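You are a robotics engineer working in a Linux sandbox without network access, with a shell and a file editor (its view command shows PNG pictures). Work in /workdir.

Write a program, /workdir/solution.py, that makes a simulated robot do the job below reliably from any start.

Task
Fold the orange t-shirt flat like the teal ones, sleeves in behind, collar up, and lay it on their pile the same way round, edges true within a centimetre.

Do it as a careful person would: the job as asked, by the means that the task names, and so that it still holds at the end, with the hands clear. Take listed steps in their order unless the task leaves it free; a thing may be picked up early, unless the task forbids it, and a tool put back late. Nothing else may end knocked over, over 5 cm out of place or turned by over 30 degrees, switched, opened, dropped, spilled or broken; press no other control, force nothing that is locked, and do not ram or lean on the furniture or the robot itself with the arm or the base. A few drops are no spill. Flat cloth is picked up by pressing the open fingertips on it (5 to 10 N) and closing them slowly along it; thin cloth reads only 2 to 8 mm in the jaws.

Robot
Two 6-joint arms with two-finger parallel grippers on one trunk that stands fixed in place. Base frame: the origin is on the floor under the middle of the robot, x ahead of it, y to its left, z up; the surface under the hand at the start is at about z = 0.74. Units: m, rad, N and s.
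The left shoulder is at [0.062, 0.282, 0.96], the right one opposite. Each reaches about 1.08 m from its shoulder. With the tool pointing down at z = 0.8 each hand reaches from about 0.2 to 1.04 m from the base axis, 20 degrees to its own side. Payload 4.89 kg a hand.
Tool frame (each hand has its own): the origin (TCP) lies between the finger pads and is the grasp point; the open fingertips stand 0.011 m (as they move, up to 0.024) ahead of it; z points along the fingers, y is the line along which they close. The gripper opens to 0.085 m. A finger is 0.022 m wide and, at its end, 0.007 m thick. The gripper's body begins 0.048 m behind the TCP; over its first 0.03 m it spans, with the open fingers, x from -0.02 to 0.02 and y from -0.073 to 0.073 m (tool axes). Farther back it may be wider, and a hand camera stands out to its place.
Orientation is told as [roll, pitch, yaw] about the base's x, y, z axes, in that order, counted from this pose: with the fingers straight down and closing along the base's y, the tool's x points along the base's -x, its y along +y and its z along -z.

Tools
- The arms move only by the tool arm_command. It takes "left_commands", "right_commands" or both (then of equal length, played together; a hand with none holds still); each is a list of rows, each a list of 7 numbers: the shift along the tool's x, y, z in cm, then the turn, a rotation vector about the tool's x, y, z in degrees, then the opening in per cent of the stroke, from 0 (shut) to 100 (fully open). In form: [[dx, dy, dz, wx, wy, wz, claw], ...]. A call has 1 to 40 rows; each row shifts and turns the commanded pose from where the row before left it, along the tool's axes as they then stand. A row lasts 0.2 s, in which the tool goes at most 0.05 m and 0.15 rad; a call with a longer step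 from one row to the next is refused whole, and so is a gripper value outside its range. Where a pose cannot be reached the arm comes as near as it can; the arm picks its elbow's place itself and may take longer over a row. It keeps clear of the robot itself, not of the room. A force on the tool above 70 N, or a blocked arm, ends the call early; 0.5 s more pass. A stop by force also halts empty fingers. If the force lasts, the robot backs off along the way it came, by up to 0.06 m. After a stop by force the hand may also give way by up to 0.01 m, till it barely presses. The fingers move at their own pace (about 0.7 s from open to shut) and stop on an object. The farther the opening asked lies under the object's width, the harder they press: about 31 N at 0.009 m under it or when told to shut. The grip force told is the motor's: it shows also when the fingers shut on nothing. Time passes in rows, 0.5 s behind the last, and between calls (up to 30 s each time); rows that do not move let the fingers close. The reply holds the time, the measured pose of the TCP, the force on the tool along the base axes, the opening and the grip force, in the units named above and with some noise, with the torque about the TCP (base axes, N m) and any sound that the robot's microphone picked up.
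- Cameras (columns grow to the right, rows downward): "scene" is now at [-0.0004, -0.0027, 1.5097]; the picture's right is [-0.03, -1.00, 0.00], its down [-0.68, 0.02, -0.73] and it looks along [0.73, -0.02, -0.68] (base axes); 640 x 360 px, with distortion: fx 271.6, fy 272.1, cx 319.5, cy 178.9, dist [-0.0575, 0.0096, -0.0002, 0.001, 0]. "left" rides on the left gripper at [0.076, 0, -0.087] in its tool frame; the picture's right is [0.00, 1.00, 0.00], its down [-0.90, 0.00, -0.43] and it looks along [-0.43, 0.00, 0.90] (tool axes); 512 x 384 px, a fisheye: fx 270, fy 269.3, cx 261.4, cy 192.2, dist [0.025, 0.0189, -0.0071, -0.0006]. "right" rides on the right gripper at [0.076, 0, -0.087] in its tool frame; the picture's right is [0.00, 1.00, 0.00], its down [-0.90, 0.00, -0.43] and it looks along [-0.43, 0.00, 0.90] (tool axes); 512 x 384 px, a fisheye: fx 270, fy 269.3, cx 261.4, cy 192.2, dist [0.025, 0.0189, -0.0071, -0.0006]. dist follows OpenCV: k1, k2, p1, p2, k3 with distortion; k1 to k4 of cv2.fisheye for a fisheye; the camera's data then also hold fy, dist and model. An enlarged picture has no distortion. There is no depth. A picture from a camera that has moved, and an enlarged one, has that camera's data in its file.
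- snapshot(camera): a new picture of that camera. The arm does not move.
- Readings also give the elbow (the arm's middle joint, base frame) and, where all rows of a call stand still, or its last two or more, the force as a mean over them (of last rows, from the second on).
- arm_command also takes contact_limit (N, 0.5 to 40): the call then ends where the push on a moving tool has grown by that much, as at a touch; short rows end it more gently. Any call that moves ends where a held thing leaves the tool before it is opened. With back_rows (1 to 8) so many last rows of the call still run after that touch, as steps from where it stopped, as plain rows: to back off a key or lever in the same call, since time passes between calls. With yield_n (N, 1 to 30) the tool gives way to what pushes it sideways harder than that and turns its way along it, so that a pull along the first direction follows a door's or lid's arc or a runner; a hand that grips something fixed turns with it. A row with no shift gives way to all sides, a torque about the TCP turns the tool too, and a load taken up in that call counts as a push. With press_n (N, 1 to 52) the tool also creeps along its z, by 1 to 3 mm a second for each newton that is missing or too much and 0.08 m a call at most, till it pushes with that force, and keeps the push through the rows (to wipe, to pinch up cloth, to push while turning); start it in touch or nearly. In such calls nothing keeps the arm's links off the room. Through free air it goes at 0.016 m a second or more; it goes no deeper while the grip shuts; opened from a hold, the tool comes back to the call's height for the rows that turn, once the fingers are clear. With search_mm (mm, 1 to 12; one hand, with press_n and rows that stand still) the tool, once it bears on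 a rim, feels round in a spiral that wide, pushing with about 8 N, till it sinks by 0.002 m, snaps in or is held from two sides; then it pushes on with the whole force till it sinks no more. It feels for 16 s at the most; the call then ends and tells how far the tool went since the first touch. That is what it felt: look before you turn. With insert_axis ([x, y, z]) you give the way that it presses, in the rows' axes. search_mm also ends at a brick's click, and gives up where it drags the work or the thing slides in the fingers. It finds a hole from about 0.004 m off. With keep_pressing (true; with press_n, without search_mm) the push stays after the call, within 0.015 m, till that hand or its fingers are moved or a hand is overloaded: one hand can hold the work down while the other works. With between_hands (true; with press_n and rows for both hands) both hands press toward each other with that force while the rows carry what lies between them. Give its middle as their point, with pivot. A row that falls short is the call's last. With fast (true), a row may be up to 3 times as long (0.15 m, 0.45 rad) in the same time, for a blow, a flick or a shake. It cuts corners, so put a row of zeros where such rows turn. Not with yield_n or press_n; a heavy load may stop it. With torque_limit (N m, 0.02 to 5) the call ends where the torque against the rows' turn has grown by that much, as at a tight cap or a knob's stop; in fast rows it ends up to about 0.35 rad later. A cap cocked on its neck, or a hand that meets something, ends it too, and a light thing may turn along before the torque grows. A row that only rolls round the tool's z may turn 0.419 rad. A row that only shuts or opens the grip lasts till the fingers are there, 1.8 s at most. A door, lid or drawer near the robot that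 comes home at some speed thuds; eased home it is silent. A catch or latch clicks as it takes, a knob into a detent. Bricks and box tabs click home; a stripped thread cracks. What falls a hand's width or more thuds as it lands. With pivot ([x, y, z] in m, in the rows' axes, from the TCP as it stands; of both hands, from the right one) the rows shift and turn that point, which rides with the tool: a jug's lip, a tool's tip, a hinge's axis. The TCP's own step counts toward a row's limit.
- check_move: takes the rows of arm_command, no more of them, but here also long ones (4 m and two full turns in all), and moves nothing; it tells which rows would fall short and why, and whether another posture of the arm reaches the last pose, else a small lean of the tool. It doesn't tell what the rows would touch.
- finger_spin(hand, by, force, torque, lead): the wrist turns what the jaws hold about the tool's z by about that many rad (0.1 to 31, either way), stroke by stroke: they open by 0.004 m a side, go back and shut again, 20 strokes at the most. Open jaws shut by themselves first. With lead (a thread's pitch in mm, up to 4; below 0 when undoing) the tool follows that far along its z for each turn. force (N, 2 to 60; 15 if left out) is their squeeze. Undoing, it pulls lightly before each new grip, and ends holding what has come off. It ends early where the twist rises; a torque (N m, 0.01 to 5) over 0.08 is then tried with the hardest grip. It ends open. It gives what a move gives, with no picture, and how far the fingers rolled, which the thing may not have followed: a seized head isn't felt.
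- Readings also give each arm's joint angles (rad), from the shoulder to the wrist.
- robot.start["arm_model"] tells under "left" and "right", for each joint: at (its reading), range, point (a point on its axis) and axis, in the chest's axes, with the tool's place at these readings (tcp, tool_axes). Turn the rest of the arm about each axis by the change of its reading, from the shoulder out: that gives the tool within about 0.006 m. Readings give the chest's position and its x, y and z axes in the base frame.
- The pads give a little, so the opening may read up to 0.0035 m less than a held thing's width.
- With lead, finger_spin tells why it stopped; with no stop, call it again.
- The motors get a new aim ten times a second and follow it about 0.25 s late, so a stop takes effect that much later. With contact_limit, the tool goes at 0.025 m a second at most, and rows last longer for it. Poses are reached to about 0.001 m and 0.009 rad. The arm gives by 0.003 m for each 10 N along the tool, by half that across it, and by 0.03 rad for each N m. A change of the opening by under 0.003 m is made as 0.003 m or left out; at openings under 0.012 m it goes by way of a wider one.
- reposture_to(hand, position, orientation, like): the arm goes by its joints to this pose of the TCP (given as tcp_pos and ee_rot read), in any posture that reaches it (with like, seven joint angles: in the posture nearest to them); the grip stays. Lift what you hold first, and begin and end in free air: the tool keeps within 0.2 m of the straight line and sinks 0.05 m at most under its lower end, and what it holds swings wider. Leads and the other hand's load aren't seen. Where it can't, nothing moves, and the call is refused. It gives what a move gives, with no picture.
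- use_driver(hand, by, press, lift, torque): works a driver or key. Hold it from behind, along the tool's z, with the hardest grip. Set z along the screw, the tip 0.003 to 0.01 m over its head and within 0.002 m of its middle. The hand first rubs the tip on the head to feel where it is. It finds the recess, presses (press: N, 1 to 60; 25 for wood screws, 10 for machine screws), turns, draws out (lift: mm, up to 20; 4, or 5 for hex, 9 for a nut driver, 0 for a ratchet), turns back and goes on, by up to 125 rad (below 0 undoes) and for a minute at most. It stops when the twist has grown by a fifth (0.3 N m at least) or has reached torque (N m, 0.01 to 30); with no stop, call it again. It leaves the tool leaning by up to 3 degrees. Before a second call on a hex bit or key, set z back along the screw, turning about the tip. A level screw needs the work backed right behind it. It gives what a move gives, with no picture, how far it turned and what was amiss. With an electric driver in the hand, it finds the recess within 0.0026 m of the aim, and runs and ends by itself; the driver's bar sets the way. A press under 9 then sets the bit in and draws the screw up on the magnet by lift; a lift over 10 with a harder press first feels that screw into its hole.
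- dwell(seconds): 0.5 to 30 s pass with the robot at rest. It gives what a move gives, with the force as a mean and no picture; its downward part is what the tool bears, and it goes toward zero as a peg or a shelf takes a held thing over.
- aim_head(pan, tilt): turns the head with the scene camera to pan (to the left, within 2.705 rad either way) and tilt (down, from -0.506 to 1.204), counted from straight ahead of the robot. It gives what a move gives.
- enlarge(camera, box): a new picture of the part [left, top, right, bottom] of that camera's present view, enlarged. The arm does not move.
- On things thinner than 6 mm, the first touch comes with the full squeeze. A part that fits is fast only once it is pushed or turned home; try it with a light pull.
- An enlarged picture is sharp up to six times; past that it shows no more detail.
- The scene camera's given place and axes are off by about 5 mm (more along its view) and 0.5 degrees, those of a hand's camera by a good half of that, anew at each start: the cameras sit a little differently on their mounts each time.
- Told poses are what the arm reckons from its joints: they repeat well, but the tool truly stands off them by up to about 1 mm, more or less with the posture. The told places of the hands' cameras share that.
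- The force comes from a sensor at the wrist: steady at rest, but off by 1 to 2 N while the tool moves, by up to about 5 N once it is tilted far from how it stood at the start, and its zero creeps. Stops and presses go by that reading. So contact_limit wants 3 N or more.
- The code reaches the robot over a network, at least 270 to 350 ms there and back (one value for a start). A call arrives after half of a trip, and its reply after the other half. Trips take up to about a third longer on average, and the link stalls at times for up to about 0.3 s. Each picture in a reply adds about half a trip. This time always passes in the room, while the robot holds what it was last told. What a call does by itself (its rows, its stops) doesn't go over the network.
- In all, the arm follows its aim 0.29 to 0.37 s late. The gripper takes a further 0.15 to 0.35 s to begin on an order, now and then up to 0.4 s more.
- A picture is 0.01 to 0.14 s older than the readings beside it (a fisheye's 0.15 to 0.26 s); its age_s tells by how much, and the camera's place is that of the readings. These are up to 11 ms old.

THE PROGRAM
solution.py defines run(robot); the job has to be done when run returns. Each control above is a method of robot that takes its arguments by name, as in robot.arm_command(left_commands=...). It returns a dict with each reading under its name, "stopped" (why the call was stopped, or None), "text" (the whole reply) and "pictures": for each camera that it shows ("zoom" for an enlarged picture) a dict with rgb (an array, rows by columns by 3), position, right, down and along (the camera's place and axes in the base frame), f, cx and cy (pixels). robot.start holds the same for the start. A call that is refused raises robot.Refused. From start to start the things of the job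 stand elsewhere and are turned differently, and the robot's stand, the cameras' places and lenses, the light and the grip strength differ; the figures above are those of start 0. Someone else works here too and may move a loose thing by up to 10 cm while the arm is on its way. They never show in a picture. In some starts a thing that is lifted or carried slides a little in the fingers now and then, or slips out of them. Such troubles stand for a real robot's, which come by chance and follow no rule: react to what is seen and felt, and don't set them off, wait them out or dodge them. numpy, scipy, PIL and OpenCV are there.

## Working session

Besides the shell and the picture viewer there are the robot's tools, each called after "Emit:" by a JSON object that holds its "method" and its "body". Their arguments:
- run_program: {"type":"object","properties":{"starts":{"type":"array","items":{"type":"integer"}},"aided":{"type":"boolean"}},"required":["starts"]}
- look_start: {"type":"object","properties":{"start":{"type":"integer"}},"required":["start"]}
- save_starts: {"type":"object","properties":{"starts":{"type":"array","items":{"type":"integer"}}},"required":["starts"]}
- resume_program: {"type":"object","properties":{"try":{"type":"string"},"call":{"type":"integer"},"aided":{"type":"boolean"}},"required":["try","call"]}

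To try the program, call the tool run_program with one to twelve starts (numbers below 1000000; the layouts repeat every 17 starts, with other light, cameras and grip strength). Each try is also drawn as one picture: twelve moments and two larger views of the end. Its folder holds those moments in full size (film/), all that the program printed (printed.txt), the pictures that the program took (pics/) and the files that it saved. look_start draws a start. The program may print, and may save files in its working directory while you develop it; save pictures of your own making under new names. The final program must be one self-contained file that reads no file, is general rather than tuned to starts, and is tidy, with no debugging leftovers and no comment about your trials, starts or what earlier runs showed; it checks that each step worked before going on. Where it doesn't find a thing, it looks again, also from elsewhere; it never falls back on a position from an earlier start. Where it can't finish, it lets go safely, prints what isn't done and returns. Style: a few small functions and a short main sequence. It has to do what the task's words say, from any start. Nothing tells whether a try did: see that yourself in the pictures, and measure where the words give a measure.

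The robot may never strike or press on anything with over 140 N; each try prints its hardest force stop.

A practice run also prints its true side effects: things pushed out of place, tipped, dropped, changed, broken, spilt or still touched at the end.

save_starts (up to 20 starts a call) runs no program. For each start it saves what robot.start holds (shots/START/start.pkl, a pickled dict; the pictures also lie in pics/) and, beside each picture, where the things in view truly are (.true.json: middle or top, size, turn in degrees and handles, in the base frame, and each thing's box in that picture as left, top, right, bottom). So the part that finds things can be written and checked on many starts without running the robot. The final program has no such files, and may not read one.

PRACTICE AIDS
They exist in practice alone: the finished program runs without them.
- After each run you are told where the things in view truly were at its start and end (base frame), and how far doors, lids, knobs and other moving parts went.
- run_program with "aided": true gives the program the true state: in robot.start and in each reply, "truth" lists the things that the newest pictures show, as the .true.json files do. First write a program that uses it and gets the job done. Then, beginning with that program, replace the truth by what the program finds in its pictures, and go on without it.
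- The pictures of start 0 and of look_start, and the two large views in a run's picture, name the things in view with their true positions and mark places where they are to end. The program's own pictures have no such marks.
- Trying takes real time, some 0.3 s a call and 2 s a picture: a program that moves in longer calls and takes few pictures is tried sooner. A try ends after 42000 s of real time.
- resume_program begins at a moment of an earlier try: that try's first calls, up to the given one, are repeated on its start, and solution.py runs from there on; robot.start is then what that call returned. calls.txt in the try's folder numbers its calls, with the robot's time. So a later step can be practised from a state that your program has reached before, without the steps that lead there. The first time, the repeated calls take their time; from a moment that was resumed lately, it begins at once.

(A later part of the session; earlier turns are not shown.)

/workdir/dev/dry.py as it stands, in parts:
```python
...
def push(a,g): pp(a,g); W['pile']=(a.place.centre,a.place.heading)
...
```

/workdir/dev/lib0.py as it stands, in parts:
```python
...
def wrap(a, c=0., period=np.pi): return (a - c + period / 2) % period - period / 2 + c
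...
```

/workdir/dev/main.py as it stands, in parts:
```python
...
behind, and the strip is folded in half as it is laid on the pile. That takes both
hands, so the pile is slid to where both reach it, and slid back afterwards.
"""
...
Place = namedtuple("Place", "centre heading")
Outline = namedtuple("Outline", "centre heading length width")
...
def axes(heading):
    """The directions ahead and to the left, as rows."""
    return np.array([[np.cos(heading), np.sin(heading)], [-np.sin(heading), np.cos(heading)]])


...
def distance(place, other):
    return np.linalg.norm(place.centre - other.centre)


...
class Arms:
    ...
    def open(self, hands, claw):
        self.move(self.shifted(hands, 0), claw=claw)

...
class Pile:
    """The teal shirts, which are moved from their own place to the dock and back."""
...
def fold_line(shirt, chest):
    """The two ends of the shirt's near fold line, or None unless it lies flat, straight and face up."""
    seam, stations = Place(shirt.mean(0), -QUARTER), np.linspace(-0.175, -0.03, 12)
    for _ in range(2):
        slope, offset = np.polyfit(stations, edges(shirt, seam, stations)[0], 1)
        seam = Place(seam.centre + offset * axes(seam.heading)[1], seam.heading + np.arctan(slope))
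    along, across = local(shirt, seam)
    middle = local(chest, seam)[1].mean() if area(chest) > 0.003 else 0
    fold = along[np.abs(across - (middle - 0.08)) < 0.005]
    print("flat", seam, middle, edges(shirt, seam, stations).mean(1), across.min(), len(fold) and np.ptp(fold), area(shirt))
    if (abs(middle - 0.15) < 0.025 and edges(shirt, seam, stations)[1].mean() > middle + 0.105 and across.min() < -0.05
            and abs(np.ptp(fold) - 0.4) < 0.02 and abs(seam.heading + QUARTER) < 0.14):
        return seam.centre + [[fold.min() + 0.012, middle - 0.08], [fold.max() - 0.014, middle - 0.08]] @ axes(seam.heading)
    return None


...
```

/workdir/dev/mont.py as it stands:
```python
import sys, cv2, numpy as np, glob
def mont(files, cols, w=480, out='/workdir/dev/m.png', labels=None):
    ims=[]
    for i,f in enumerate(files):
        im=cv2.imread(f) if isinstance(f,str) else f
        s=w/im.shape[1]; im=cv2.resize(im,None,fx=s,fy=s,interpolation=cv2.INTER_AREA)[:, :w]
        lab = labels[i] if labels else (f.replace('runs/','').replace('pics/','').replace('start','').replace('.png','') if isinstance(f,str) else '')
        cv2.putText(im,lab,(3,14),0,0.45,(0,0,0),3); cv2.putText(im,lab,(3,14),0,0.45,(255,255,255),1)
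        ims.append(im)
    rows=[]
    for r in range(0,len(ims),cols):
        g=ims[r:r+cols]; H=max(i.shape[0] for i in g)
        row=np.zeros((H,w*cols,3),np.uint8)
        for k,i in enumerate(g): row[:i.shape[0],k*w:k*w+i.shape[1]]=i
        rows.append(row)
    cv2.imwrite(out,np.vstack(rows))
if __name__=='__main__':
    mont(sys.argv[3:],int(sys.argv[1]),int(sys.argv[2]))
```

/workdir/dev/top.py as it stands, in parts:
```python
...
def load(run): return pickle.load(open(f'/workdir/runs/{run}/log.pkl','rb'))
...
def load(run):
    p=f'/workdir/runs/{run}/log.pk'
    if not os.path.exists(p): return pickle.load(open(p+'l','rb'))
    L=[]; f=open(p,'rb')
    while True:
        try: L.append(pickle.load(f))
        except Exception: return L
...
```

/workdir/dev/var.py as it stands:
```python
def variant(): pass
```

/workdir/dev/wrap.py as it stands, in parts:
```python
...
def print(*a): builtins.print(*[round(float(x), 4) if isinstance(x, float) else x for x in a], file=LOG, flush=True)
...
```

View /workdir/runs/027_start66/film.png

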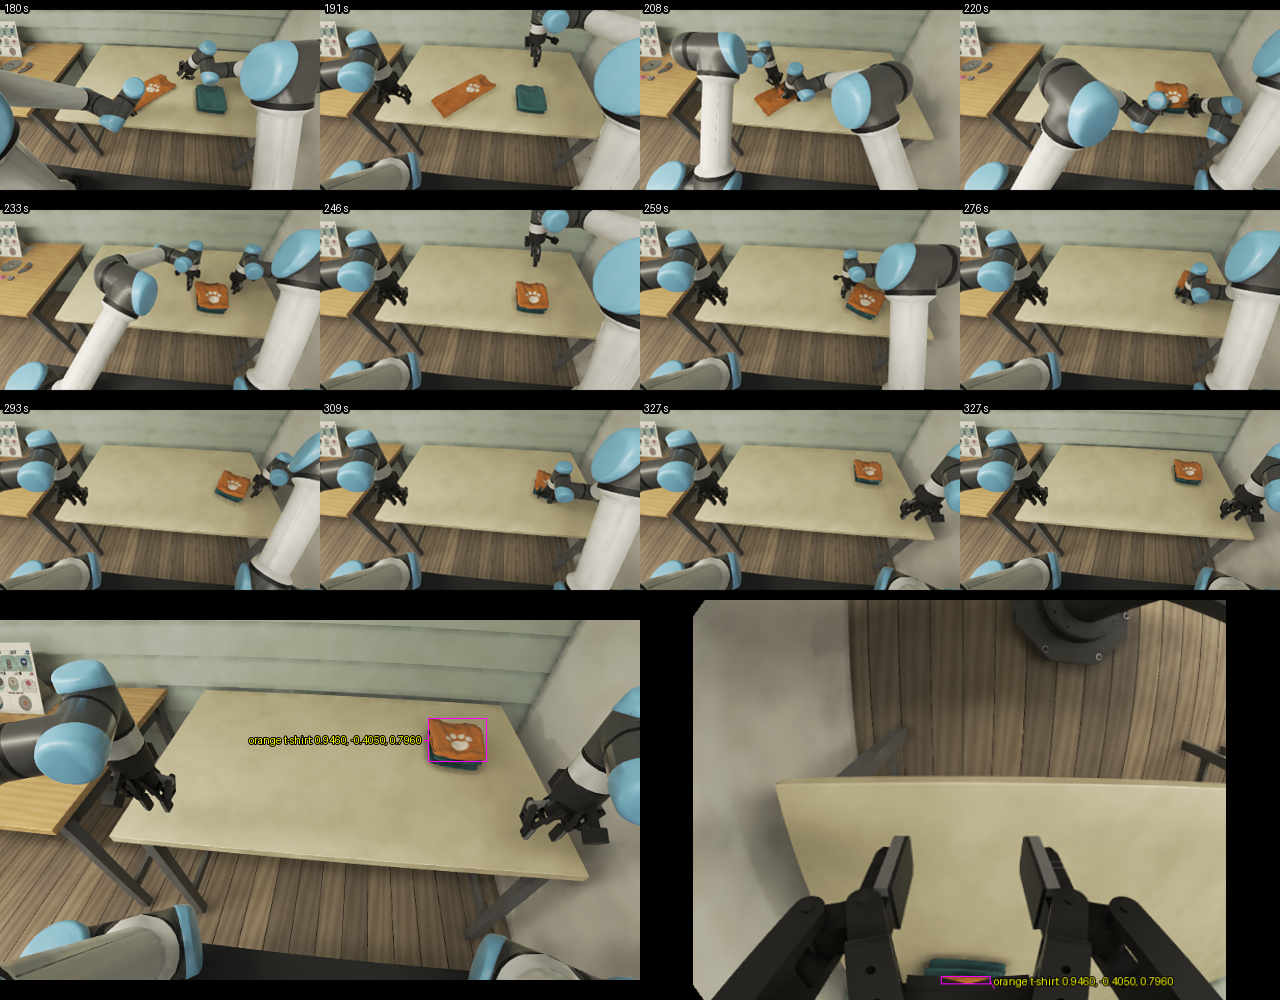

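View /workdir/dev/m.png

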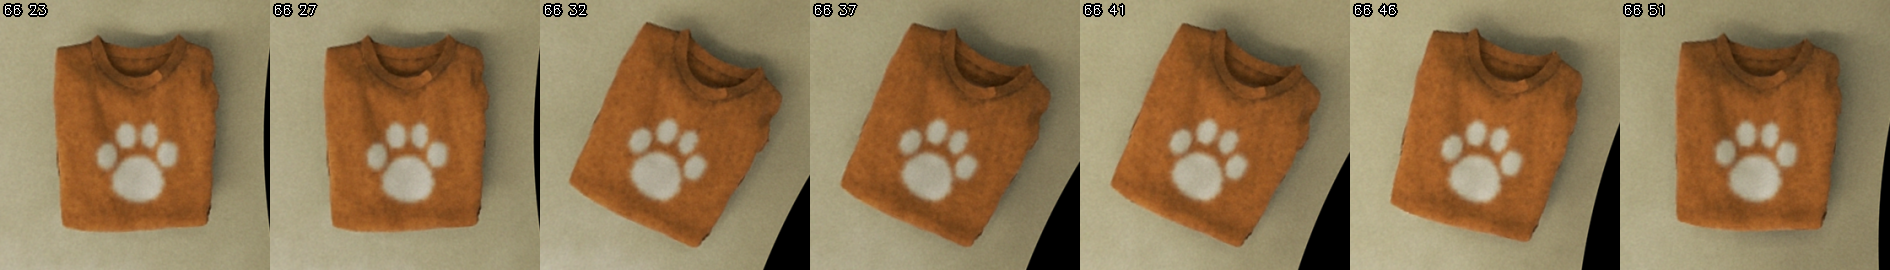

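```bash
cd /workdir; ls runs/027_start66 runs/027_start66/pics | head -50; tail -8 runs/027_start66/calls.txt | cut -c1-250; cat dev/dry.py; cat dev/an.py
```

```text
runs/027_start66:
calls.txt
film
film.png
log.pk
log.txt
pics
printed.txt
solution.py

runs/027_start66/pics:
090_right.json
090_right.png
093_right.json
093_right.png
107_right.json
107_right.png
114_right.json
114_right.png
117_right.json
117_right.png
119_right.json
119_right.png
125_right.json
125_right.png
131_right.json
131_right.png
133_right.json
133_right.png
135_right.json
135_right.png
141_right.json
141_right.png
147_right.json
147_right.png
110 309.2 s arm_command
111 313.6 s arm_command
112 316.0 s arm_command
113 319.4 s arm_command
114 319.8 s snapshot
115 321.9 s arm_command
116 323.4 s arm_command
117 327.0 s arm_command
# kinematic dry run: fake robot, canned top views
import sys, os, pickle, traceback, numpy as np, cv2
os.chdir('/tmp'); sys.path.insert(0,'/workdir'); sys.path.insert(0,'/workdir/dev')
open('log.txt','w').close()
from scipy.spatial.transform import Rotation as Rot
import solution as S
from top import load,pic
_fa=S.from_above; fa=lambda p,h=0.005:_fa(p,h); L=load('004_start12')
def moved(im,c0,t0,c1,t1):
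    q=(S.GRID-c1)@S.axes(t1).T@S.axes(t0)+c0
    return cv2.remap(im,((S.GRID[0,0,1]-q[...,1])/S.CELL).astype(np.float32),((S.GRID[0,0,0]-q[...,0])/S.CELL).astype(np.float32),1,borderMode=cv2.BORDER_REPLICATE)
heaps=[fa(pic('004_start12',i)) for i in (3,10,19)]
diag=moved(fa(pic('004_start12',27)),(0,0),0,(0.06,0),0)
flat=fa(pic('011_start12',17)); strip=fa(pic('013_start12',5),0.012); pile=fa(pic('019_start12',5),0.032); packet=fa(pic('015_start12',13),0.015)
W={'pile':(np.array(eval(os.environ.get('PILE','0.969,-0.428'))),np.radians(float(os.environ.get('TH',-13)))),'n':0}
SD=int(os.environ.get('SD',1)); WAY=int(os.environ.get('WAY',1))
def flip(im,sd,way,c):
    q=(S.GRID-c)*(way,sd)+(c[0]-(0.05 if way<0 else 0)*0,c[1])+((-0.12 if way<0 else 0),0)
    return cv2.remap(im,((S.GRID[0,0,1]-q[...,1])/S.CELL).astype(np.float32),((S.GRID[0,0,0]-q[...,0])/S.CELL).astype(np.float32),1,borderMode=cv2.BORDER_REPLICATE)
def from_above(p,h=0):
    st=[f.name for f in traceback.extract_stack()]
    if 'lay_out' in st or 'take_diagonal' in st: W['n']+=1; return heaps[(W['n']-1)%3]
    if 'let_go_and_look' in st: W['m']=W.get('m',0)+1; return flip(diag,1 if W['m']>int(os.environ.get('BAD',0)) else -1,1,(0.8,0.15))
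    if 'grip_line' in st: return flat if WAY*SD==1 and SD==1 else flip(flat,SD,WAY,(0.8,0.15))
    if 'measure_strip' in st: return moved(strip,(0.691,0.199),-0.785,(0.705,0.15+0.04*SD),-0.785*SD)
    if 'look_at_packet' in st or 'put_back' in st: return np.where((np.linalg.norm(S.GRID-W['pile'][0],axis=2)<0.17)[...,None],moved(packet,(0.77,0.07),np.radians(55),*W['pile']),np.uint8([190,185,170]))
    return moved(pile,(0.969,-0.428),np.radians(-13),*W['pile'])
S.from_above=from_above
sp=S.Pile.slide
def slide(a,g,*r,**k): sp(a,g,*r,**k); W['pile']=(g.centre,g.heading)
S.Pile.slide=slide
pp=S.Pile.push
def push(a,g): pp(a,g); W['pile']=(a.place.centre,a.place.heading)
S.Pile.push=push
class Fake:
    Refused=KeyError
    def __init__(s): s.st=dict(L[0][1]); s.start=s.st
    def arm_command(s,**kw):
        st=dict(s.st); st['stopped']=None; who=[f.name for f in traceback.extract_stack()]
        for h in S.HANDS:
            if h+'_commands' not in kw: continue
            p=np.array(st[h+'_tcp_pos']); R=Rot.from_euler('xyz',st[h+'_ee_rot']).as_matrix()@S.down(0); rows=kw[h+'_commands']; assert 0<len(rows)<=40
            for row in rows:
                assert np.linalg.norm(row[:3])<=5.001 and np.linalg.norm(row[3:6])<8.6 and 0<=row[6]<=100
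                p=p+R@row[:3]/100; R=R@Rot.from_rotvec(np.radians(row[3:6])).as_matrix()
            if 'touch_down' in who: p[2]=0.792 if 'slide' in who else 0.766; st['stopped']='touch'
            if 'pull_taut' in who: p=(p if 'spread' in who else (p+2*np.array(st[h+'_tcp_pos']))/3); st['stopped']='touch'
            st[h+'_tcp_pos']=p.round(4).tolist(); st[h+'_ee_rot']=Rot.from_matrix(R@S.down(0)).as_euler('xyz').round(3).tolist(); st[h+'_gripper_width']=max(0.0036,rows[-1][6]*0.00085)
        st['t']=round(st['t']+0.2*len(rows)+0.85,1); s.st=st; return st
    def snapshot(s,camera): return {'pictures':{camera:pic('019_start12',5)}}
    def enlarge(s,camera,box): return {'pictures':{'zoom':pic('011_start12',11) if WAY>0 else pic('004_start12',3)}}
    def dwell(s,**k): return s.st
    def aim_head(s,pan,tilt): s.st=dict(s.st); s.st['head pan, tilt']=[pan,tilt]; return s.st
S.run(Fake())
import sys; sys.path.insert(0,'/workdir/dev')
from top import *
def orange_truth(r):
    for t in r.get('truth',[]):
        if 'orange' in str(t.get('name','')) : return t
def mark(im,c,hl,hw,res,p,col,txt=''):
    q=(int((hw-(p[1]-c[1]))/res),int((hl-(p[0]-c[0]))/res)); cv2.circle(im,q,5,col,2); cv2.putText(im,txt,(q[0]+6,q[1]-4),0,0.5,col,2)
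def tv(run,i,c=(0.7,0.17),hl=.25,hw=.33,res=.0014,z=0.747):
    L=load(run); r=L[i-1][1]; p=list(r['pictures'].values())[0]
    im=top(p,c,0,z,hl,hw,res,grid=0)
    t=orange_truth(r)
    if t:
        for k,q in enumerate(t['own_corners']): mark(im,c,hl,hw,res,q,(255,0,0),'HHSS'[k])
        mark(im,c,hl,hw,res,t['neck'],(255,0,255),'N')
    for w,r2 in L[i:i+8]:
        if 'touch_down' in w:
            for h in ('left','right'): 
                if r2[h+'_tcp_pos'][2]<0.83: mark(im,c,hl,hw,res,r2[h+'_tcp_pos'],(0,255,0),h[0])
            break
    return im
```

```bash
cd /workdir; cp dev/main.py dev/main027.py; ls shots | tr '\n' ' '; python3 - <<'E'
import glob,json,os
seen={}
for d in sorted(glob.glob('shots/*'),key=lambda s:int(os.path.basename(s))):
    n=int(os.path.basename(d))
    f=glob.glob(d+'/pics/*scene*.true.json')
    if not f or n%17 in seen: continue
    t=json.load(open(f[0]))
    t=t if isinstance(t,list) else t.get('things',t)
    te=[x for x in t if 'teal' in str(x.get('name'))]
    o=[x for x in t if 'orange' in str(x.get('name'))]
    seen[n%17]=1
    print(n%17,[ (x.get('middle'),x.get('turn',x.get('turn_deg'))) for x in te][:1], o[0].get('middle'))
print(te[0])
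E
```

```text
0 1 10 11 12 13 14 15 16 17 18 19 2 3 4 5 6 7 8 9 0 [(None, None)] None
1 [(None, None)] None
2 [(None, None)] None
3 [(None, None)] None
4 [(None, None)] None
5 [] None
6 [] None
7 [(None, None)] None
8 [] None
9 [(None, None)] None
10 [(None, None)] None
11 [(None, None)] None
12 [] None
13 [] None
14 [(None, None)] None
15 [(None, None)] None
16 [(None, None)] None
{'name': 'folded teal t-shirt', 'centre': [0.802, -0.43, 0.771], 'size': [0.189, 0.229, 0.021], 'yaw': -119.0, 'tilt': 0, 'foot_top_z': [0.761, 0.782], 'box': [386, 147, 441, 191]}
```

```bash
cd /workdir; python3 - <<'E'
import glob,json,os
for n in range(20):
    for f in glob.glob(f'shots/{n}/pics/*.true.json'):
        t=json.load(open(f)); t=t if isinstance(t,list) else t.get('things',t)
        te=[x for x in t if 'teal' in str(x.get('name'))]
        if te:
            print(n,[(x['centre'],x['yaw']+90) for x in te][:1]); break
    else: print(n,'none')
E
cat > /tmp/dryall.sh <<'E'
cd /workdir; cat dev/main.py dev/wrap.py dev/var.py > solution.py
E
sed -i "s/'grip_line' in st/'take_fold_line' in st/" dev/dry.py; cat dev/main.py dev/wrap.py dev/var.py > solution.py; SD=1 WAY=1 python3 dev/dry.py; grep -v '^\[' /tmp/log.txt | cut -c1-160 | head -40
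```

```text
0 [([0.834, -0.398, 0.771], 18.0)]
1 [([0.966, -0.341, 0.771], -27.0)]
2 [([0.794, -0.349, 0.771], -26.0)]
3 [([0.778, -0.332, 0.771], -1.0)]
4 [([0.733, -0.247, 0.771], -4.0)]
5 none
6 none
7 [([0.831, -0.569, 0.771], 7.0)]
8 none
9 [([0.791, -0.217, 0.771], -32.0)]
10 [([0.72, -0.494, 0.771], 3.0)]
11 [([0.83, -0.51, 0.771], -3.0)]
12 none
13 none
14 [([0.834, -0.106, 0.771], -7.0)]
15 [([0.831, -0.273, 0.771], 8.0)]
16 [([0.802, -0.43, 0.771], -29.0)]
17 [([0.834, -0.398, 0.771], 18.0)]
18 none
19 [([0.794, -0.349, 0.771], -26.0)]
/tmp
pile (array([ 0.962, -0.423]), np.float64(-0.20988178934111137), np.float64(0.2165563603165582))
pile (array([ 0.671, -0.247]), np.float64(0.014750236811295043), np.float64(0.21583259628840867))
spread True right Place(centre=array([0.764, 0.179]), heading=np.float64(-0.19739555984988089)) None
flat Place(centre=array([0.644, 0.149]), heading=np.float64(-1.639450787156217)) 0.1582 [-0.     0.304] -0.0806 0.405 0.1291
strip [0.071 0.008] 0.005 (array([0.705, 0.19 ]), np.float64(-0.7941075215077325), np.float64(0.42408302714062773)) [0.151 0.171 0.168 0.165 0.165 0.164 0.167 0
pile (array([ 0.671, -0.247]), np.float64(0.014714885827647099), np.float64(0.21583362131085668))
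packet [-0.014 -0.004  0.008  0.002] [-0.086 -0.086 -0.091 -0.093 -0.095 -0.097 -0.099 -0.104 -0.106 -0.106 -0.11  -0.114] [0.09  0.09  0.089 0.089 0.089 0.091 
fold_and_stack: the shirt's edges are not true to the pile's
pile (array([ 0.671, -0.247]), np.float64(0.014714885827903661), np.float64(0.2158336213125664))
spread True right Place(centre=array([0.764, 0.179]), heading=np.float64(-0.19739555984988089)) None
flat Place(centre=array([0.644, 0.149]), heading=np.float64(-1.639450787156217)) 0.1582 [-0.     0.304] -0.0806 0.405 0.1291
strip [0.071 0.008] 0.005 (array([0.705, 0.19 ]), np.float64(-0.7941075215077325), np.float64(0.42408302714062773)) [0.151 0.171 0.168 0.165 0.165 0.164 0.167 0
pile (array([ 0.671, -0.247]), np.float64(0.014714885827903656), np.float64(0.2158336213125664))
packet [-0.014 -0.004  0.008  0.002] [-0.086 -0.086 -0.091 -0.093 -0.095 -0.097 -0.099 -0.104 -0.106 -0.106 -0.11  -0.114] [0.09  0.09  0.089 0.089 0.089 0.091 
fold_and_stack: the shirt's edges are not true to the pile's
pile (array([ 0.671, -0.247]), np.float64(0.014714885827903685), np.float64(0.2158336213125664))
spread True right Place(centre=array([0.764, 0.179]), heading=np.float64(-0.19739555984988089)) None
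flat Place(centre=array([0.644, 0.149]), heading=np.float64(-1.639450787156217)) 0.1582 [-0.     0.304] -0.0806 0.405 0.1291
strip [0.071 0.008] 0.005 (array([0.705, 0.19 ]), np.float64(-0.7941075215077325), np.float64(0.42408302714062773)) [0.151 0.171 0.168 0.165 0.165 0.164 0.167 0
pile (array([ 0.671, -0.247]), np.float64(0.014714885827903663), np.float64(0.2158336213125664))
packet [-0.014 -0.004  0.008  0.002] [-0.086 -0.086 -0.091 -0.093 -0.095 -0.097 -0.099 -0.104 -0.106 -0.106 -0.11  -0.114] [0.09  0.09  0.089 0.089 0.089 0.091 
fold_and_stack: the shirt's edges are not true to the pile's
pile (array([ 0.671, -0.247]), np.float64(0.014714885827903658), np.float64(0.2158336213125664))
spread True right Place(centre=array([0.764, 0.179]), heading=np.float64(-0.19739555984988089)) None
flat Place(centre=array([0.644, 0.149]), heading=np.float64(-1.639450787156217)) 0.1582 [-0.     0.304] -0.0806 0.405 0.1291
strip [0.071 0.008] 0.005 (array([0.705, 0.19 ]), np.float64(-0.7941075215077325), np.float64(0.42408302714062773)) [0.151 0.171 0.168 0.165 0.165 0.164 0.167 0
pile (array([ 0.671, -0.247]), np.float64(0.01471488582790367), np.float64(0.2158336213125664))
packet [-0.014 -0.004  0.008  0.002] [-0.086 -0.086 -0.091 -0.093 -0.095 -0.097 -0.099 -0.104 -0.106 -0.106 -0.11  -0.114] [0.09  0.09  0.089 0.089 0.089 0.091 
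fold_and_stack: the shirt's edges are not true to the pile's
pile (array([ 0.671, -0.247]), np.float64(0.014714885827903694), np.float64(0.2158336213125664))
spread True right Place(centre=array([0.764, 0.179]), heading=np.float64(-0.19739555984988089)) None
flat Place(centre=array([0.644, 0.149]), heading=np.float64(-1.639450787156217)) 0.1582 [-0.     0.304] -0.0806 0.405 0.1291
strip [0.071 0.008] 0.005 (array([0.705, 0.19 ]), np.float64(-0.7941075215077325), np.float64(0.42408302714062773)) [0.151 0.171 0.168 0.165 0.165 0.164 0.167 0
pile (array([ 0.671, -0.247]), np.float64(0.014714885827903671), np.float64(0.2158336213125664))
packet [-0.014 -0.004  0.008  0.002] [-0.086 -0.086 -0.091 -0.093 -0.095 -0.097 -0.099 -0.104 -0.106 -0.106 -0.11  -0.114] [0.09  0.09  0.089 0.089 0.089 0.091 
fold_and_stack: the shirt's edges are not true to the pile's
Not done: the orange shirt does not lie neatly folded on the pile.
pile (array([ 0.675, -0.25 ]), np.float64(-0.0380863889284895), np.float64(0.20886164733094958))
pile (array([ 0.653, -0.357]), np.float64(-0.2483489230718739), np.float64(0.20927139361640862))
pile (array([ 0.958, -0.422]), np.float64(-0.24524005590893289), np.float64(0.20921786001640888))
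```

```bash
cd /workdir; for d in runs/02[345]_start*; do n=${d##*start}; echo "$((n%17)) $(grep -m1 '^pile' $d/log.txt | sed 's/np.float64//g; s/array//' | cut -c1-60)"; done | sort -n -u -k1,1
```

```text
0 pile Outline(centre=([ 0.829, -0.401]), heading=(0.312137549
1 pile Outline(centre=([ 0.968, -0.339]), heading=(-0.46319688
2 pile Outline(centre=([ 0.794, -0.348]), heading=(-0.44270419
3 pile Outline(centre=([ 0.774, -0.335]), heading=(-0.01329986
4 pile Outline(centre=([ 0.729, -0.247]), heading=(-0.06387705
5 
6 pile Outline(centre=([ 0.952, -0.383]), heading=(-0.15423482
7 pile Outline(centre=([ 0.831, -0.571]), heading=(0.115018309
8 pile Outline(centre=([ 0.808, -0.381]), heading=(-0.15741141
9 pile Outline(centre=([ 0.789, -0.214]), heading=(-0.55527694
10 pile Outline(centre=([ 0.719, -0.494]), heading=(0.061492783
11 
12 pile Outline(centre=([ 0.963, -0.427]), heading=(-0.21401871
13 pile Outline(centre=([ 0.896, -0.506]), heading=(0.022715703
14 pile Outline(centre=([ 0.829, -0.107]), heading=(-0.11239839
15 pile Outline(centre=([ 0.829, -0.269]), heading=(0.145610547
16 pile Outline(centre=([ 0.807, -0.429]), heading=(-0.50526926
```

```bash
cd /workdir; for d in runs/*_start{5,22,39,56,73}; do [ -f $d/log.txt ] && echo $d $(grep -m1 '^pile' $d/log.txt | cut -c1-100); done; python3 - <<'E'
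import sys; sys.path.insert(0,'dev')
import numpy as np, main as S
from scipy.spatial.transform import Rotation as Rot
homes={0:(.829,-.401,.312),1:(.968,-.339,-.463),2:(.794,-.348,-.443),3:(.774,-.335,-.013),4:(.729,-.247,-.064),6:(.952,-.383,-.154),7:(.831,-.571,.115),8:(.808,-.381,-.157),9:(.789,-.214,-.555),10:(.719,-.494,.061),11:(.83,-.51,-.05),12:(.963,-.427,-.214),13:(.896,-.506,.023),14:(.829,-.107,-.112),15:(.829,-.269,.146),16:(.807,-.429,-.505)}
class A:
    def __init__(s): s.log=[]
    def move(s,*p,**k): s.log.append(p)
for k,(x,y,h) in homes.items():
    a=A(); P=S.Pile(a); P.home=S.Outline(np.array([x,y]),h,0.214,np.array([0.174])); P.place=S.Place(np.array([0.683,-0.25]),0.0); P.covered=True
    out=[]
    for i in range(5):
        if S.distance(P.place,P.home)<0.025 and abs(P.place.heading-h)<0.25: break
        P.push(P.home); t,f=a.log[-2][-2]['right']
        out.append(f"-> {P.place.centre.round(3)} {P.place.heading:.2f} tip {t.round(3)} lean {np.arccos(-f[2,2]):.2f}")
    print(k,(x,y,h),*out,sep=' | ')
E
```

```text
runs/004_start5
runs/020_start22
runs/021_start39
runs/023_start56
runs/024_start73 pile Outline(centre=array([ 0.936, -0.411]), heading=np.float64(-0.3307688774719104), length=np.floa
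0 | (0.829, -0.401, 0.312) | -> [ 0.729 -0.433] 0.31 tip [ 0.697 -0.334  0.735] lean 0.15 | -> [ 0.829 -0.401] 0.31 tip [ 0.711 -0.439  0.735] lean 0.15
1 | (0.968, -0.339, -0.463) | -> [ 0.687 -0.2  ] -0.25 tip [ 0.661 -0.3    0.735] lean 0.15 | -> [ 0.971 -0.334] -0.46 tip [ 0.86  -0.278  0.735] lean 0.15
2 | (0.794, -0.348, -0.443) | -> [ 0.68  -0.294] -0.22 tip [ 0.703 -0.192  0.735] lean 0.15 | -> [ 0.796 -0.341] -0.44 tip [ 0.684 -0.288  0.735] lean 0.15
3 | (0.774, -0.335, -0.013) | -> [ 0.682 -0.334] -0.01 tip [ 0.683 -0.23   0.735] lean 0.15 | -> [ 0.772 -0.335] -0.01 tip [ 0.648 -0.333  0.735] lean 0.15
4 | (0.729, -0.247, -0.064) | -> [ 0.729 -0.252] -0.06 tip [ 0.605 -0.244  0.735] lean 0.15
6 | (0.952, -0.383, -0.154) | -> [ 0.673 -0.339] -0.15 tip [ 0.689 -0.237  0.735] lean 0.15 | -> [ 0.952 -0.383] -0.15 tip [ 0.83  -0.364  0.735] lean 0.15
7 | (0.831, -0.571, 0.115) | -> [ 0.719 -0.584] 0.12 tip [ 0.707 -0.481  0.735] lean 0.15 | -> [ 0.831 -0.571] 0.12 tip [ 0.708 -0.585  0.735] lean 0.15
8 | (0.808, -0.381, -0.157) | -> [ 0.67  -0.359] -0.16 tip [ 0.686 -0.256  0.735] lean 0.15 | -> [ 0.808 -0.381] -0.16 tip [ 0.686 -0.362  0.735] lean 0.15
9 | (0.789, -0.214, -0.555) | -> [ 0.7   -0.159] -0.47 tip [ 0.654 -0.252  0.735] lean 0.15 | -> [ 0.79  -0.213] -0.56 tip [ 0.684 -0.147  0.735] lean 0.15
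10 | (0.719, -0.494, 0.061) | -> [ 0.697 -0.495] 0.06 tip [ 0.691 -0.392  0.735] lean 0.15
11 | (0.83, -0.51, -0.05) | -> [ 0.671 -0.502] -0.05 tip [ 0.677 -0.398  0.735] lean 0.15 | -> [ 0.83 -0.51] -0.05 tip [ 0.706 -0.503  0.735] lean 0.15
12 | (0.963, -0.427, -0.214) | -> [ 0.665 -0.362] -0.21 tip [ 0.687 -0.261  0.735] lean 0.15 | -> [ 0.963 -0.427] -0.21 tip [ 0.842 -0.401  0.735] lean 0.15
13 | (0.896, -0.506, 0.023) | -> [ 0.689 -0.511] 0.02 tip [ 0.686 -0.407  0.735] lean 0.15 | -> [ 0.896 -0.506] 0.02 tip [ 0.772 -0.509  0.735] lean 0.15
14 | (0.829, -0.107, -0.112) | -> [ 0.698 -0.092] -0.11 tip [ 0.687 -0.196  0.735] lean 0.15 | -> [ 0.829 -0.107] -0.11 tip [ 0.706 -0.093  0.735] lean 0.15
15 | (0.829, -0.269, 0.146) | -> [ 0.685 -0.29 ] 0.15 tip [ 0.67  -0.187  0.735] lean 0.15 | -> [ 0.828 -0.269] 0.15 tip [ 0.705 -0.287  0.735] lean 0.15
16 | (0.807, -0.429, -0.505) | -> [ 0.662 -0.349] -0.51 tip [ 0.712 -0.258  0.735] lean 0.15 | -> [ 0.807 -0.429] -0.51 tip [ 0.698 -0.369  0.735] lean 0.15
```

```bash
cd /workdir; cat > dev/clean.py <<'E'
import re
src=open('/workdir/dev/main.py').read()
out=[l for l in src.split('\n') if not re.match(r'\s*print\("(pile|spread|flat|strip|packet)",',l)]
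open('/workdir/solution.py','w').write('\n'.join(out))
E
python3 - <<'E'
p='/workdir/dev/main.py'; s=open(p).read()
s=s.replace("hands, so the pile is slid to where both reach it, and slid back afterwards.","hands, so the pile is slid to where both reach it, and pushed back afterwards.")
s=s.replace("""        return seam.centre + [[fold.min() + 0.012, middle - 0.08], [fold.max() - 0.014, middle - 0.08]] @ axes(seam.heading)
""","""        ends = [[fold.min() + 0.012, middle - 0.08], [fold.max() - 0.014, middle - 0.08]]
        return seam.centre + ends @ axes(seam.heading)
""")
open(p,'w').write(s)
E
python3 dev/clean.py; grep -n 'print(' solution.py; awk 'length>120{print FILENAME": "FNR": "length}' solution.py; python3 -m pyflakes solution.py 2>&1 | head; SD=1 WAY=1 python3 dev/dry.py | sort | uniq -c; SD=1 WAY=-1 BAD=3 python3 dev/dry.py | sort | uniq -c; wc -l solution.py
```

```text
268:def white_print(image):
586:        ends = fold_line(shirt, GRID[white_print(image)])
611:    strip, chest = outline(GRID[orange(image)], place.heading), GRID[white_print(image)]
642:    shirt, chest = GRID[orange(image)], GRID[white_print(image)]
707:        print(f"{step.__name__}: {trouble}")
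715:        print("Not done: the orange shirt does not lie neatly folded on the pile.")
718:        print("Not done: the pile is not back in its place.")
python3.13: No module named pyflakes
      1 Not done: the orange shirt does not lie neatly folded on the pile.
      5 fold_and_stack: the shirt's edges are not true to the pile's
      1 Not done: the orange shirt does not lie neatly folded on the pile.
      5 fold_and_stack: the shirt does not come to lie flat and face up
719 solution.py
```

Emit:
{"method": "run_program", "body": {"starts": [102,103,104,106,107,109,111,112,113,115,116,118], "aided": false}}

```text
start 102: the program ran to its end; ended at 285 s after 102 calls; force stops 0; side effects: none; picture: runs/028_start102/film.png
truly, at the start (base frame, m): orange t-shirt middle [0.793, -0.017, 0.766], its own corners (two of the hem, then the upper outer ends) [[0.812, -0.019, 0.741], [0.767, 0.03, 0.741], [0.738, 0.061, 0.745], [0.873, -0.075, 0.741]], the middle of its top edge [0.769, 0.096, 0.741], 24% lying open; folded teal t-shirt middle [0.834, -0.398, 0.771], turned -72.0 degrees; folded teal t-shirt middle [0.832, -0.391, 0.75], turned -75.0 degrees
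truly, at the end (base frame, m): orange t-shirt middle [0.821, -0.404, 0.797], its own corners (two of the hem, then the upper outer ends) [[0.877, -0.323, 0.789], [0.903, -0.428, 0.795], [0.87, -0.356, 0.789], [0.874, -0.394, 0.789]], the middle of its top edge [0.928, -0.364, 0.783], 29% lying open

start 103: the program ran to its end; ended at 348 s after 122 calls; force stops 0; side effects: none; picture: runs/028_start103/film.png
truly, at the start (base frame, m): orange t-shirt middle [0.775, 0.002, 0.766], its own corners (two of the hem, then the upper outer ends) [[0.789, -0.011, 0.741], [0.778, 0.055, 0.741], [0.771, 0.097, 0.745], [0.809, -0.091, 0.741]], the middle of its top edge [0.817, 0.109, 0.741], 24% lying open
truly, at the end (base frame, m): orange t-shirt middle [0.943, -0.316, 0.799], its own corners (two of the hem, then the upper outer ends) [[1.025, -0.294, 0.792], [0.955, -0.397, 0.792], [1.0, -0.328, 0.801], [1.0, -0.336, 0.788]], the middle of its top edge [1.057, -0.346, 0.783], 30% lying open

start 104: the program ran to its end; ended at 309 s after 108 calls; force stops 0; side effects: none; picture: runs/028_start104/film.png
truly, at the start (base frame, m): orange t-shirt middle [0.781, -0.048, 0.766], its own corners (two of the hem, then the upper outer ends) [[0.795, -0.061, 0.741], [0.786, 0.005, 0.741], [0.781, 0.047, 0.745], [0.813, -0.142, 0.741]], the middle of its top edge [0.826, 0.058, 0.741], 24% lying open; folded teal t-shirt middle [0.794, -0.349, 0.771], turned -116.0 degrees; folded teal t-shirt middle [0.793, -0.34, 0.75], turned -119.0 degrees
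truly, at the end (base frame, m): orange t-shirt middle [0.784, -0.344, 0.797], its own corners (two of the hem, then the upper outer ends) [[0.873, -0.342, 0.79], [0.795, -0.447, 0.8], [0.855, -0.341, 0.806], [0.824, -0.374, 0.793]], the middle of its top edge [0.891, -0.388, 0.783], 29% lying open

start 106: the program ran to its end; ended at 249 s after 97 calls; force stops 0; side effects: none; picture: runs/028_start106/film.png
truly, at the start (base frame, m): orange t-shirt middle [0.802, -0.035, 0.766], its own corners (two of the hem, then the upper outer ends) [[0.819, -0.044, 0.741], [0.793, 0.017, 0.741], [0.776, 0.056, 0.745], [0.857, -0.117, 0.741]], the middle of its top edge [0.818, 0.079, 0.741], 24% lying open; folded teal t-shirt middle [0.733, -0.247, 0.771], turned -94.0 degrees; folded teal t-shirt middle [0.731, -0.248, 0.75], turned -96.0 degrees
truly, at the end (base frame, m): orange t-shirt middle [0.716, -0.246, 0.799], its own corners (two of the hem, then the upper outer ends) [[0.799, -0.203, 0.785], [0.778, -0.319, 0.783], [0.774, -0.206, 0.805], [0.764, -0.252, 0.793]], the middle of its top edge [0.828, -0.243, 0.784], 27% lying open; folded teal t-shirt middle [0.73, -0.25, 0.771], turned -92.0 degrees

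start 107: the program ran to its end; ended at 1109 s after 396 calls; force stops 0; side effects: none; picture: runs/028_start107/film.png
truly, at the start (base frame, m): orange t-shirt middle [0.839, -0.106, 0.766], its own corners (two of the hem, then the upper outer ends) [[0.856, -0.114, 0.741], [0.826, -0.054, 0.741], [0.807, -0.016, 0.745], [0.9, -0.184, 0.741]], the middle of its top edge [0.846, 0.009, 0.741], 24% lying open
truly, at the end (base frame, m): orange t-shirt middle [0.614, 0.248, 0.755], its own corners (two of the hem, then the upper outer ends) [[0.649, 0.503, 0.754], [0.711, 0.258, 0.758], [0.651, 0.038, 0.749], [0.594, 0.179, 0.778]], the middle of its top edge [0.581, 0.102, 0.779], 38% lying open
fold_and_stack: no cloth in the left hand
fold_and_stack: the shirt does not come open
fold_and_stack: no cloth in the right hand
fold_and_stack: no cloth in the left hand
fold_and_stack: the shirt does not come open
Not done: the orange shirt does not lie neatly folded on the pile.

start 109: the program ran to its end; ended at 304 s after 102 calls; force stops 0; side effects: none; picture: runs/028_start109/film.png
truly, at the start (base frame, m): orange t-shirt middle [0.835, -0.104, 0.766], its own corners (two of the hem, then the upper outer ends) [[0.852, -0.113, 0.741], [0.825, -0.052, 0.741], [0.807, -0.013, 0.745], [0.893, -0.185, 0.741]], the middle of its top edge [0.848, 0.01, 0.741], 24% lying open; folded teal t-shirt middle [0.83, -0.57, 0.771], turned -83.0 degrees; folded teal t-shirt middle [0.831, -0.562, 0.75], turned -86.0 degrees
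truly, at the end (base frame, m): orange t-shirt middle [0.814, -0.569, 0.797], its own corners (two of the hem, then the upper outer ends) [[0.886, -0.517, 0.788], [0.876, -0.621, 0.803], [0.868, -0.53, 0.793], [0.864, -0.574, 0.79]], the middle of its top edge [0.923, -0.54, 0.783], 29% lying open

start 111: the program ran to its end; ended at 261 s after 96 calls; force stops 0; side effects: none; picture: runs/028_start111/film.png
truly, at the start (base frame, m): orange t-shirt middle [0.771, 0.213, 0.766], its own corners (two of the hem, then the upper outer ends) [[0.79, 0.212, 0.741], [0.742, 0.258, 0.741], [0.711, 0.287, 0.745], [0.855, 0.16, 0.741]], the middle of its top edge [0.74, 0.324, 0.741], 24% lying open; folded teal t-shirt middle [0.791, -0.217, 0.771], turned -122.0 degrees; folded teal t-shirt middle [0.789, -0.208, 0.75], turned -125.0 degrees
truly, at the end (base frame, m): orange t-shirt middle [0.772, -0.216, 0.797], its own corners (two of the hem, then the upper outer ends) [[0.841, -0.211, 0.784], [0.76, -0.31, 0.792], [0.846, -0.231, 0.795], [0.798, -0.261, 0.784]], the middle of its top edge [0.879, -0.27, 0.783], 30% lying open

start 112: the program ran to its end; ended at 341 s after 122 calls; force stops 0; side effects: none; picture: runs/028_start112/film.png
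truly, at the start (base frame, m): orange t-shirt middle [0.765, -0.087, 0.766], its own corners (two of the hem, then the upper outer ends) [[0.78, -0.098, 0.741], [0.765, -0.033, 0.741], [0.755, 0.008, 0.745], [0.806, -0.176, 0.741]], the middle of its top edge [0.799, 0.024, 0.741], 24% lying open; folded teal t-shirt middle [0.72, -0.494, 0.771], turned -87.0 degrees; folded teal t-shirt middle [0.72, -0.489, 0.75], turned -89.0 degrees
truly, at the end (base frame, m): orange t-shirt middle [0.705, -0.475, 0.796], its own corners (two of the hem, then the upper outer ends) [[0.774, -0.433, 0.797], [0.781, -0.556, 0.788], [0.769, -0.435, 0.8], [0.761, -0.483, 0.787]], the middle of its top edge [0.825, -0.448, 0.783], 29% lying open; folded teal t-shirt middle [0.719, -0.479, 0.771], turned -85.0 degrees; folded teal t-shirt middle [0.721, -0.473, 0.75], turned -87.0 degrees

start 113: the program ran to its end; ended at 290 s after 104 calls; force stops 0; side effects: none; picture: runs/028_start113/film.png
truly, at the start (base frame, m): orange t-shirt middle [0.848, -0.148, 0.766], its own corners (two of the hem, then the upper outer ends) [[0.863, -0.16, 0.741], [0.85, -0.094, 0.741], [0.842, -0.053, 0.745], [0.885, -0.24, 0.741]], the middle of its top edge [0.887, -0.04, 0.741], 24% lying open; folded teal t-shirt middle [0.83, -0.51, 0.771], turned -93.0 degrees; folded teal t-shirt middle [0.828, -0.51, 0.75], turned -95.0 degrees
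truly, at the end (base frame, m): orange t-shirt middle [0.811, -0.496, 0.798], its own corners (two of the hem, then the upper outer ends) [[0.858, -0.458, 0.79], [0.891, -0.548, 0.785], [0.876, -0.461, 0.795], [0.87, -0.495, 0.785]], the middle of its top edge [0.93, -0.505, 0.783], 28% lying open

start 115: the program ran to its end; ended at 316 s after 108 calls; force stops 0; side effects: none; picture: runs/028_start115/film.png
truly, at the start (base frame, m): orange t-shirt middle [0.84, -0.124, 0.766], its own corners (two of the hem, then the upper outer ends) [[0.859, -0.128, 0.741], [0.817, -0.076, 0.741], [0.791, -0.043, 0.745], [0.916, -0.188, 0.741]], the middle of its top edge [0.824, -0.01, 0.741], 24% lying open; folded teal t-shirt middle [0.899, -0.509, 0.771], turned -89.0 degrees; folded teal t-shirt middle [0.897, -0.506, 0.75], turned -92.0 degrees
truly, at the end (base frame, m): orange t-shirt middle [0.877, -0.511, 0.796], its own corners (two of the hem, then the upper outer ends) [[0.965, -0.47, 0.789], [0.951, -0.543, 0.789], [0.965, -0.515, 0.783], [0.917, -0.527, 0.791]], the middle of its top edge [0.984, -0.483, 0.783], 27% lying open

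start 116: the program ran to its end; ended at 265 s after 96 calls; force stops 0; side effects: none; picture: runs/028_start116/film.png
truly, at the start (base frame, m): orange t-shirt middle [0.834, 0.243, 0.766], its own corners (two of the hem, then the upper outer ends) [[0.853, 0.242, 0.741], [0.802, 0.286, 0.741], [0.77, 0.313, 0.745], [0.92, 0.194, 0.741]], the middle of its top edge [0.797, 0.352, 0.741], 24% lying open; folded teal t-shirt middle [0.834, -0.106, 0.771], turned -97.0 degrees; folded teal t-shirt middle [0.832, -0.109, 0.75], turned -99.0 degrees
truly, at the end (base frame, m): orange t-shirt middle [0.813, -0.105, 0.795], its own corners (two of the hem, then the upper outer ends) [[0.896, -0.063, 0.791], [0.851, -0.172, 0.791], [0.895, -0.087, 0.794], [0.864, -0.137, 0.788]], the middle of its top edge [0.932, -0.113, 0.783], 30% lying open

start 118: the program ran to its end; ended at 810 s after 283 calls; force stops 0; side effects: none; picture: runs/028_start118/film.png
truly, at the start (base frame, m): orange t-shirt middle [0.77, -0.011, 0.766], its own corners (two of the hem, then the upper outer ends) [[0.788, -0.012, 0.741], [0.739, 0.033, 0.741], [0.708, 0.062, 0.745], [0.854, -0.062, 0.741]], the middle of its top edge [0.736, 0.1, 0.741], 24% lying open; folded teal t-shirt middle [0.802, -0.43, 0.771], turned -119.0 degrees; folded teal t-shirt middle [0.801, -0.421, 0.75], turned -122.0 degrees
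truly, at the end (base frame, m): orange t-shirt middle [0.799, -0.413, 0.794], its own corners (two of the hem, then the upper outer ends) [[0.93, -0.361, 0.751], [0.849, -0.491, 0.789], [0.871, -0.438, 0.788], [0.824, -0.43, 0.786]], the middle of its top edge [0.896, -0.464, 0.783], 30% lying open
fold_and_stack: the shirt does not come open
```

```bash
cd /workdir; cp solution.py dev/sol028.py; cat dev/top.py; ls runs/028_start102 runs/028_start102/pics runs/028_start102/film; cat runs/028_start102/pics/$(ls runs/028_start102/pics | grep json | tail -1)
```

```text
import os,sys,pickle,cv2,numpy as np
sys.path.insert(0,'/workdir/dev')
from mont import mont
def project(pic, P):
    d = np.asarray(P, float) - np.asarray(pic["position"])
    z = np.maximum(d @ np.asarray(pic["along"]), 1e-3)
    x, y = d @ np.asarray(pic["right"]) / z, d @ np.asarray(pic["down"]) / z
    k = pic.get("dist"); r2 = x * x + y * y
    if k is not None and pic["model"] == "fisheye":
        r = np.sqrt(r2) + 1e-9; t = np.arctan(r)
        s = t * (1 + k[0] * t**2 + k[1] * t**4 + k[2] * t**6 + k[3] * t**8) / r
        x, y = x * s, y * s
    elif k is not None:
        s = 1 + k[0] * r2 + k[1] * r2**2 + k[4] * r2**3
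        x, y = x * s + 2 * k[2] * x * y + k[3] * (r2 + 2 * x * x), y * s + k[2] * (r2 + 2 * y * y) + 2 * k[3] * x * y
    return np.stack([pic["f"] * x + pic["cx"], pic.get("fy", pic["f"]) * y + pic["cy"]], -1)
def top(pic,c,th,z,hl=.16,hw=.16,res=.0007,box=None,grid=0.05):
    f=np.array([np.cos(th),np.sin(th),0]); l=np.array([-f[1],f[0],0])
    u,v=np.meshgrid(np.arange(hl,-hl,-res),np.arange(hw,-hw,-res),indexing='ij')
    uv=project(pic,np.array([c[0],c[1],z])+u[...,None]*f+v[...,None]*l).astype(np.float32)
    im=cv2.remap(pic['rgb'][:,:,::-1].copy(),uv[...,0],uv[...,1],cv2.INTER_CUBIC)
    px=lambda a,b:(int((hw-b)/res),int((hl-a)/res))
    if grid:
        for a in np.arange(-.5,.5,grid):
            for b in np.arange(-.5,.5,grid): cv2.circle(im,px(a,b),2 if abs(a)+abs(b)>1e-6 else 4,(255,0,0),-1)
    if box: cv2.rectangle(im,px(box[0]/2,box[1]/2),px(-box[0]/2,-box[1]/2),(0,0,255),1)
    return im
def load(run): return pickle.load(open(f'/workdir/runs/{run}/log.pkl','rb'))
def pic(run,i): return list(load(run)[i-1][1]['pictures'].values())[0]
import functools
@functools.lru_cache(4)
def load(run):
    p=f'/workdir/runs/{run}/log.pk'
    if not os.path.exists(p): return pickle.load(open(p+'l','rb'))
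    L=[]; f=open(p,'rb')
    while True:
        try: L.append(pickle.load(f))
        except Exception: return L
def pics(run,name):
    return [(i,list(r['pictures'].values())[0]) for i,(w,r) in enumerate(load(run),1) if name in w and r.get('pictures')]
runs/028_start102:
calls.txt
film
film.png
pics
printed.txt
solution.py

runs/028_start102/film:
00_0s.png
01_19s.png
02_37s.png
03_49s.png
04_69s.png
05_94s.png
06_114s.png
07_143s.png
08_181s.png
09_202s.png
10_241s.png
11_285s.png

runs/028_start102/pics:
000_left.json
000_left.png
000_right.json
000_right.png
000_scene.json
000_scene.png
006_zoom.json
006_zoom.png
019_zoom.json
019_zoom.png
022_right.json
022_right.png
033_right.json
033_right.png
038_zoom.json
038_zoom.png
045_zoom.json
045_zoom.png
059_right.json
059_right.png
073_left.json
073_left.png
088_right.json
088_right.png
090_right.json
090_right.png
105_right.json
105_right.png
112_right.json
112_right.png
115_right.json
115_right.png
117_right.json
117_right.png
123_right.json
123_right.png
129_right.json
129_right.png
{"position": [0.839, -0.4156, 1.1408], "right": [-0.9483, -0.3174, -0.0028], "down": [-0.3011, 0.8968, 0.3241], "along": [-0.1004, 0.3082, -0.946], "f": 270.0, "cx": 261.4, "cy": 192.2, "fy": 269.3, "dist": [0.025, 0.0189, -0.0071, -0.0006], "model": "fisheye", "age_s": 0.209}
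```

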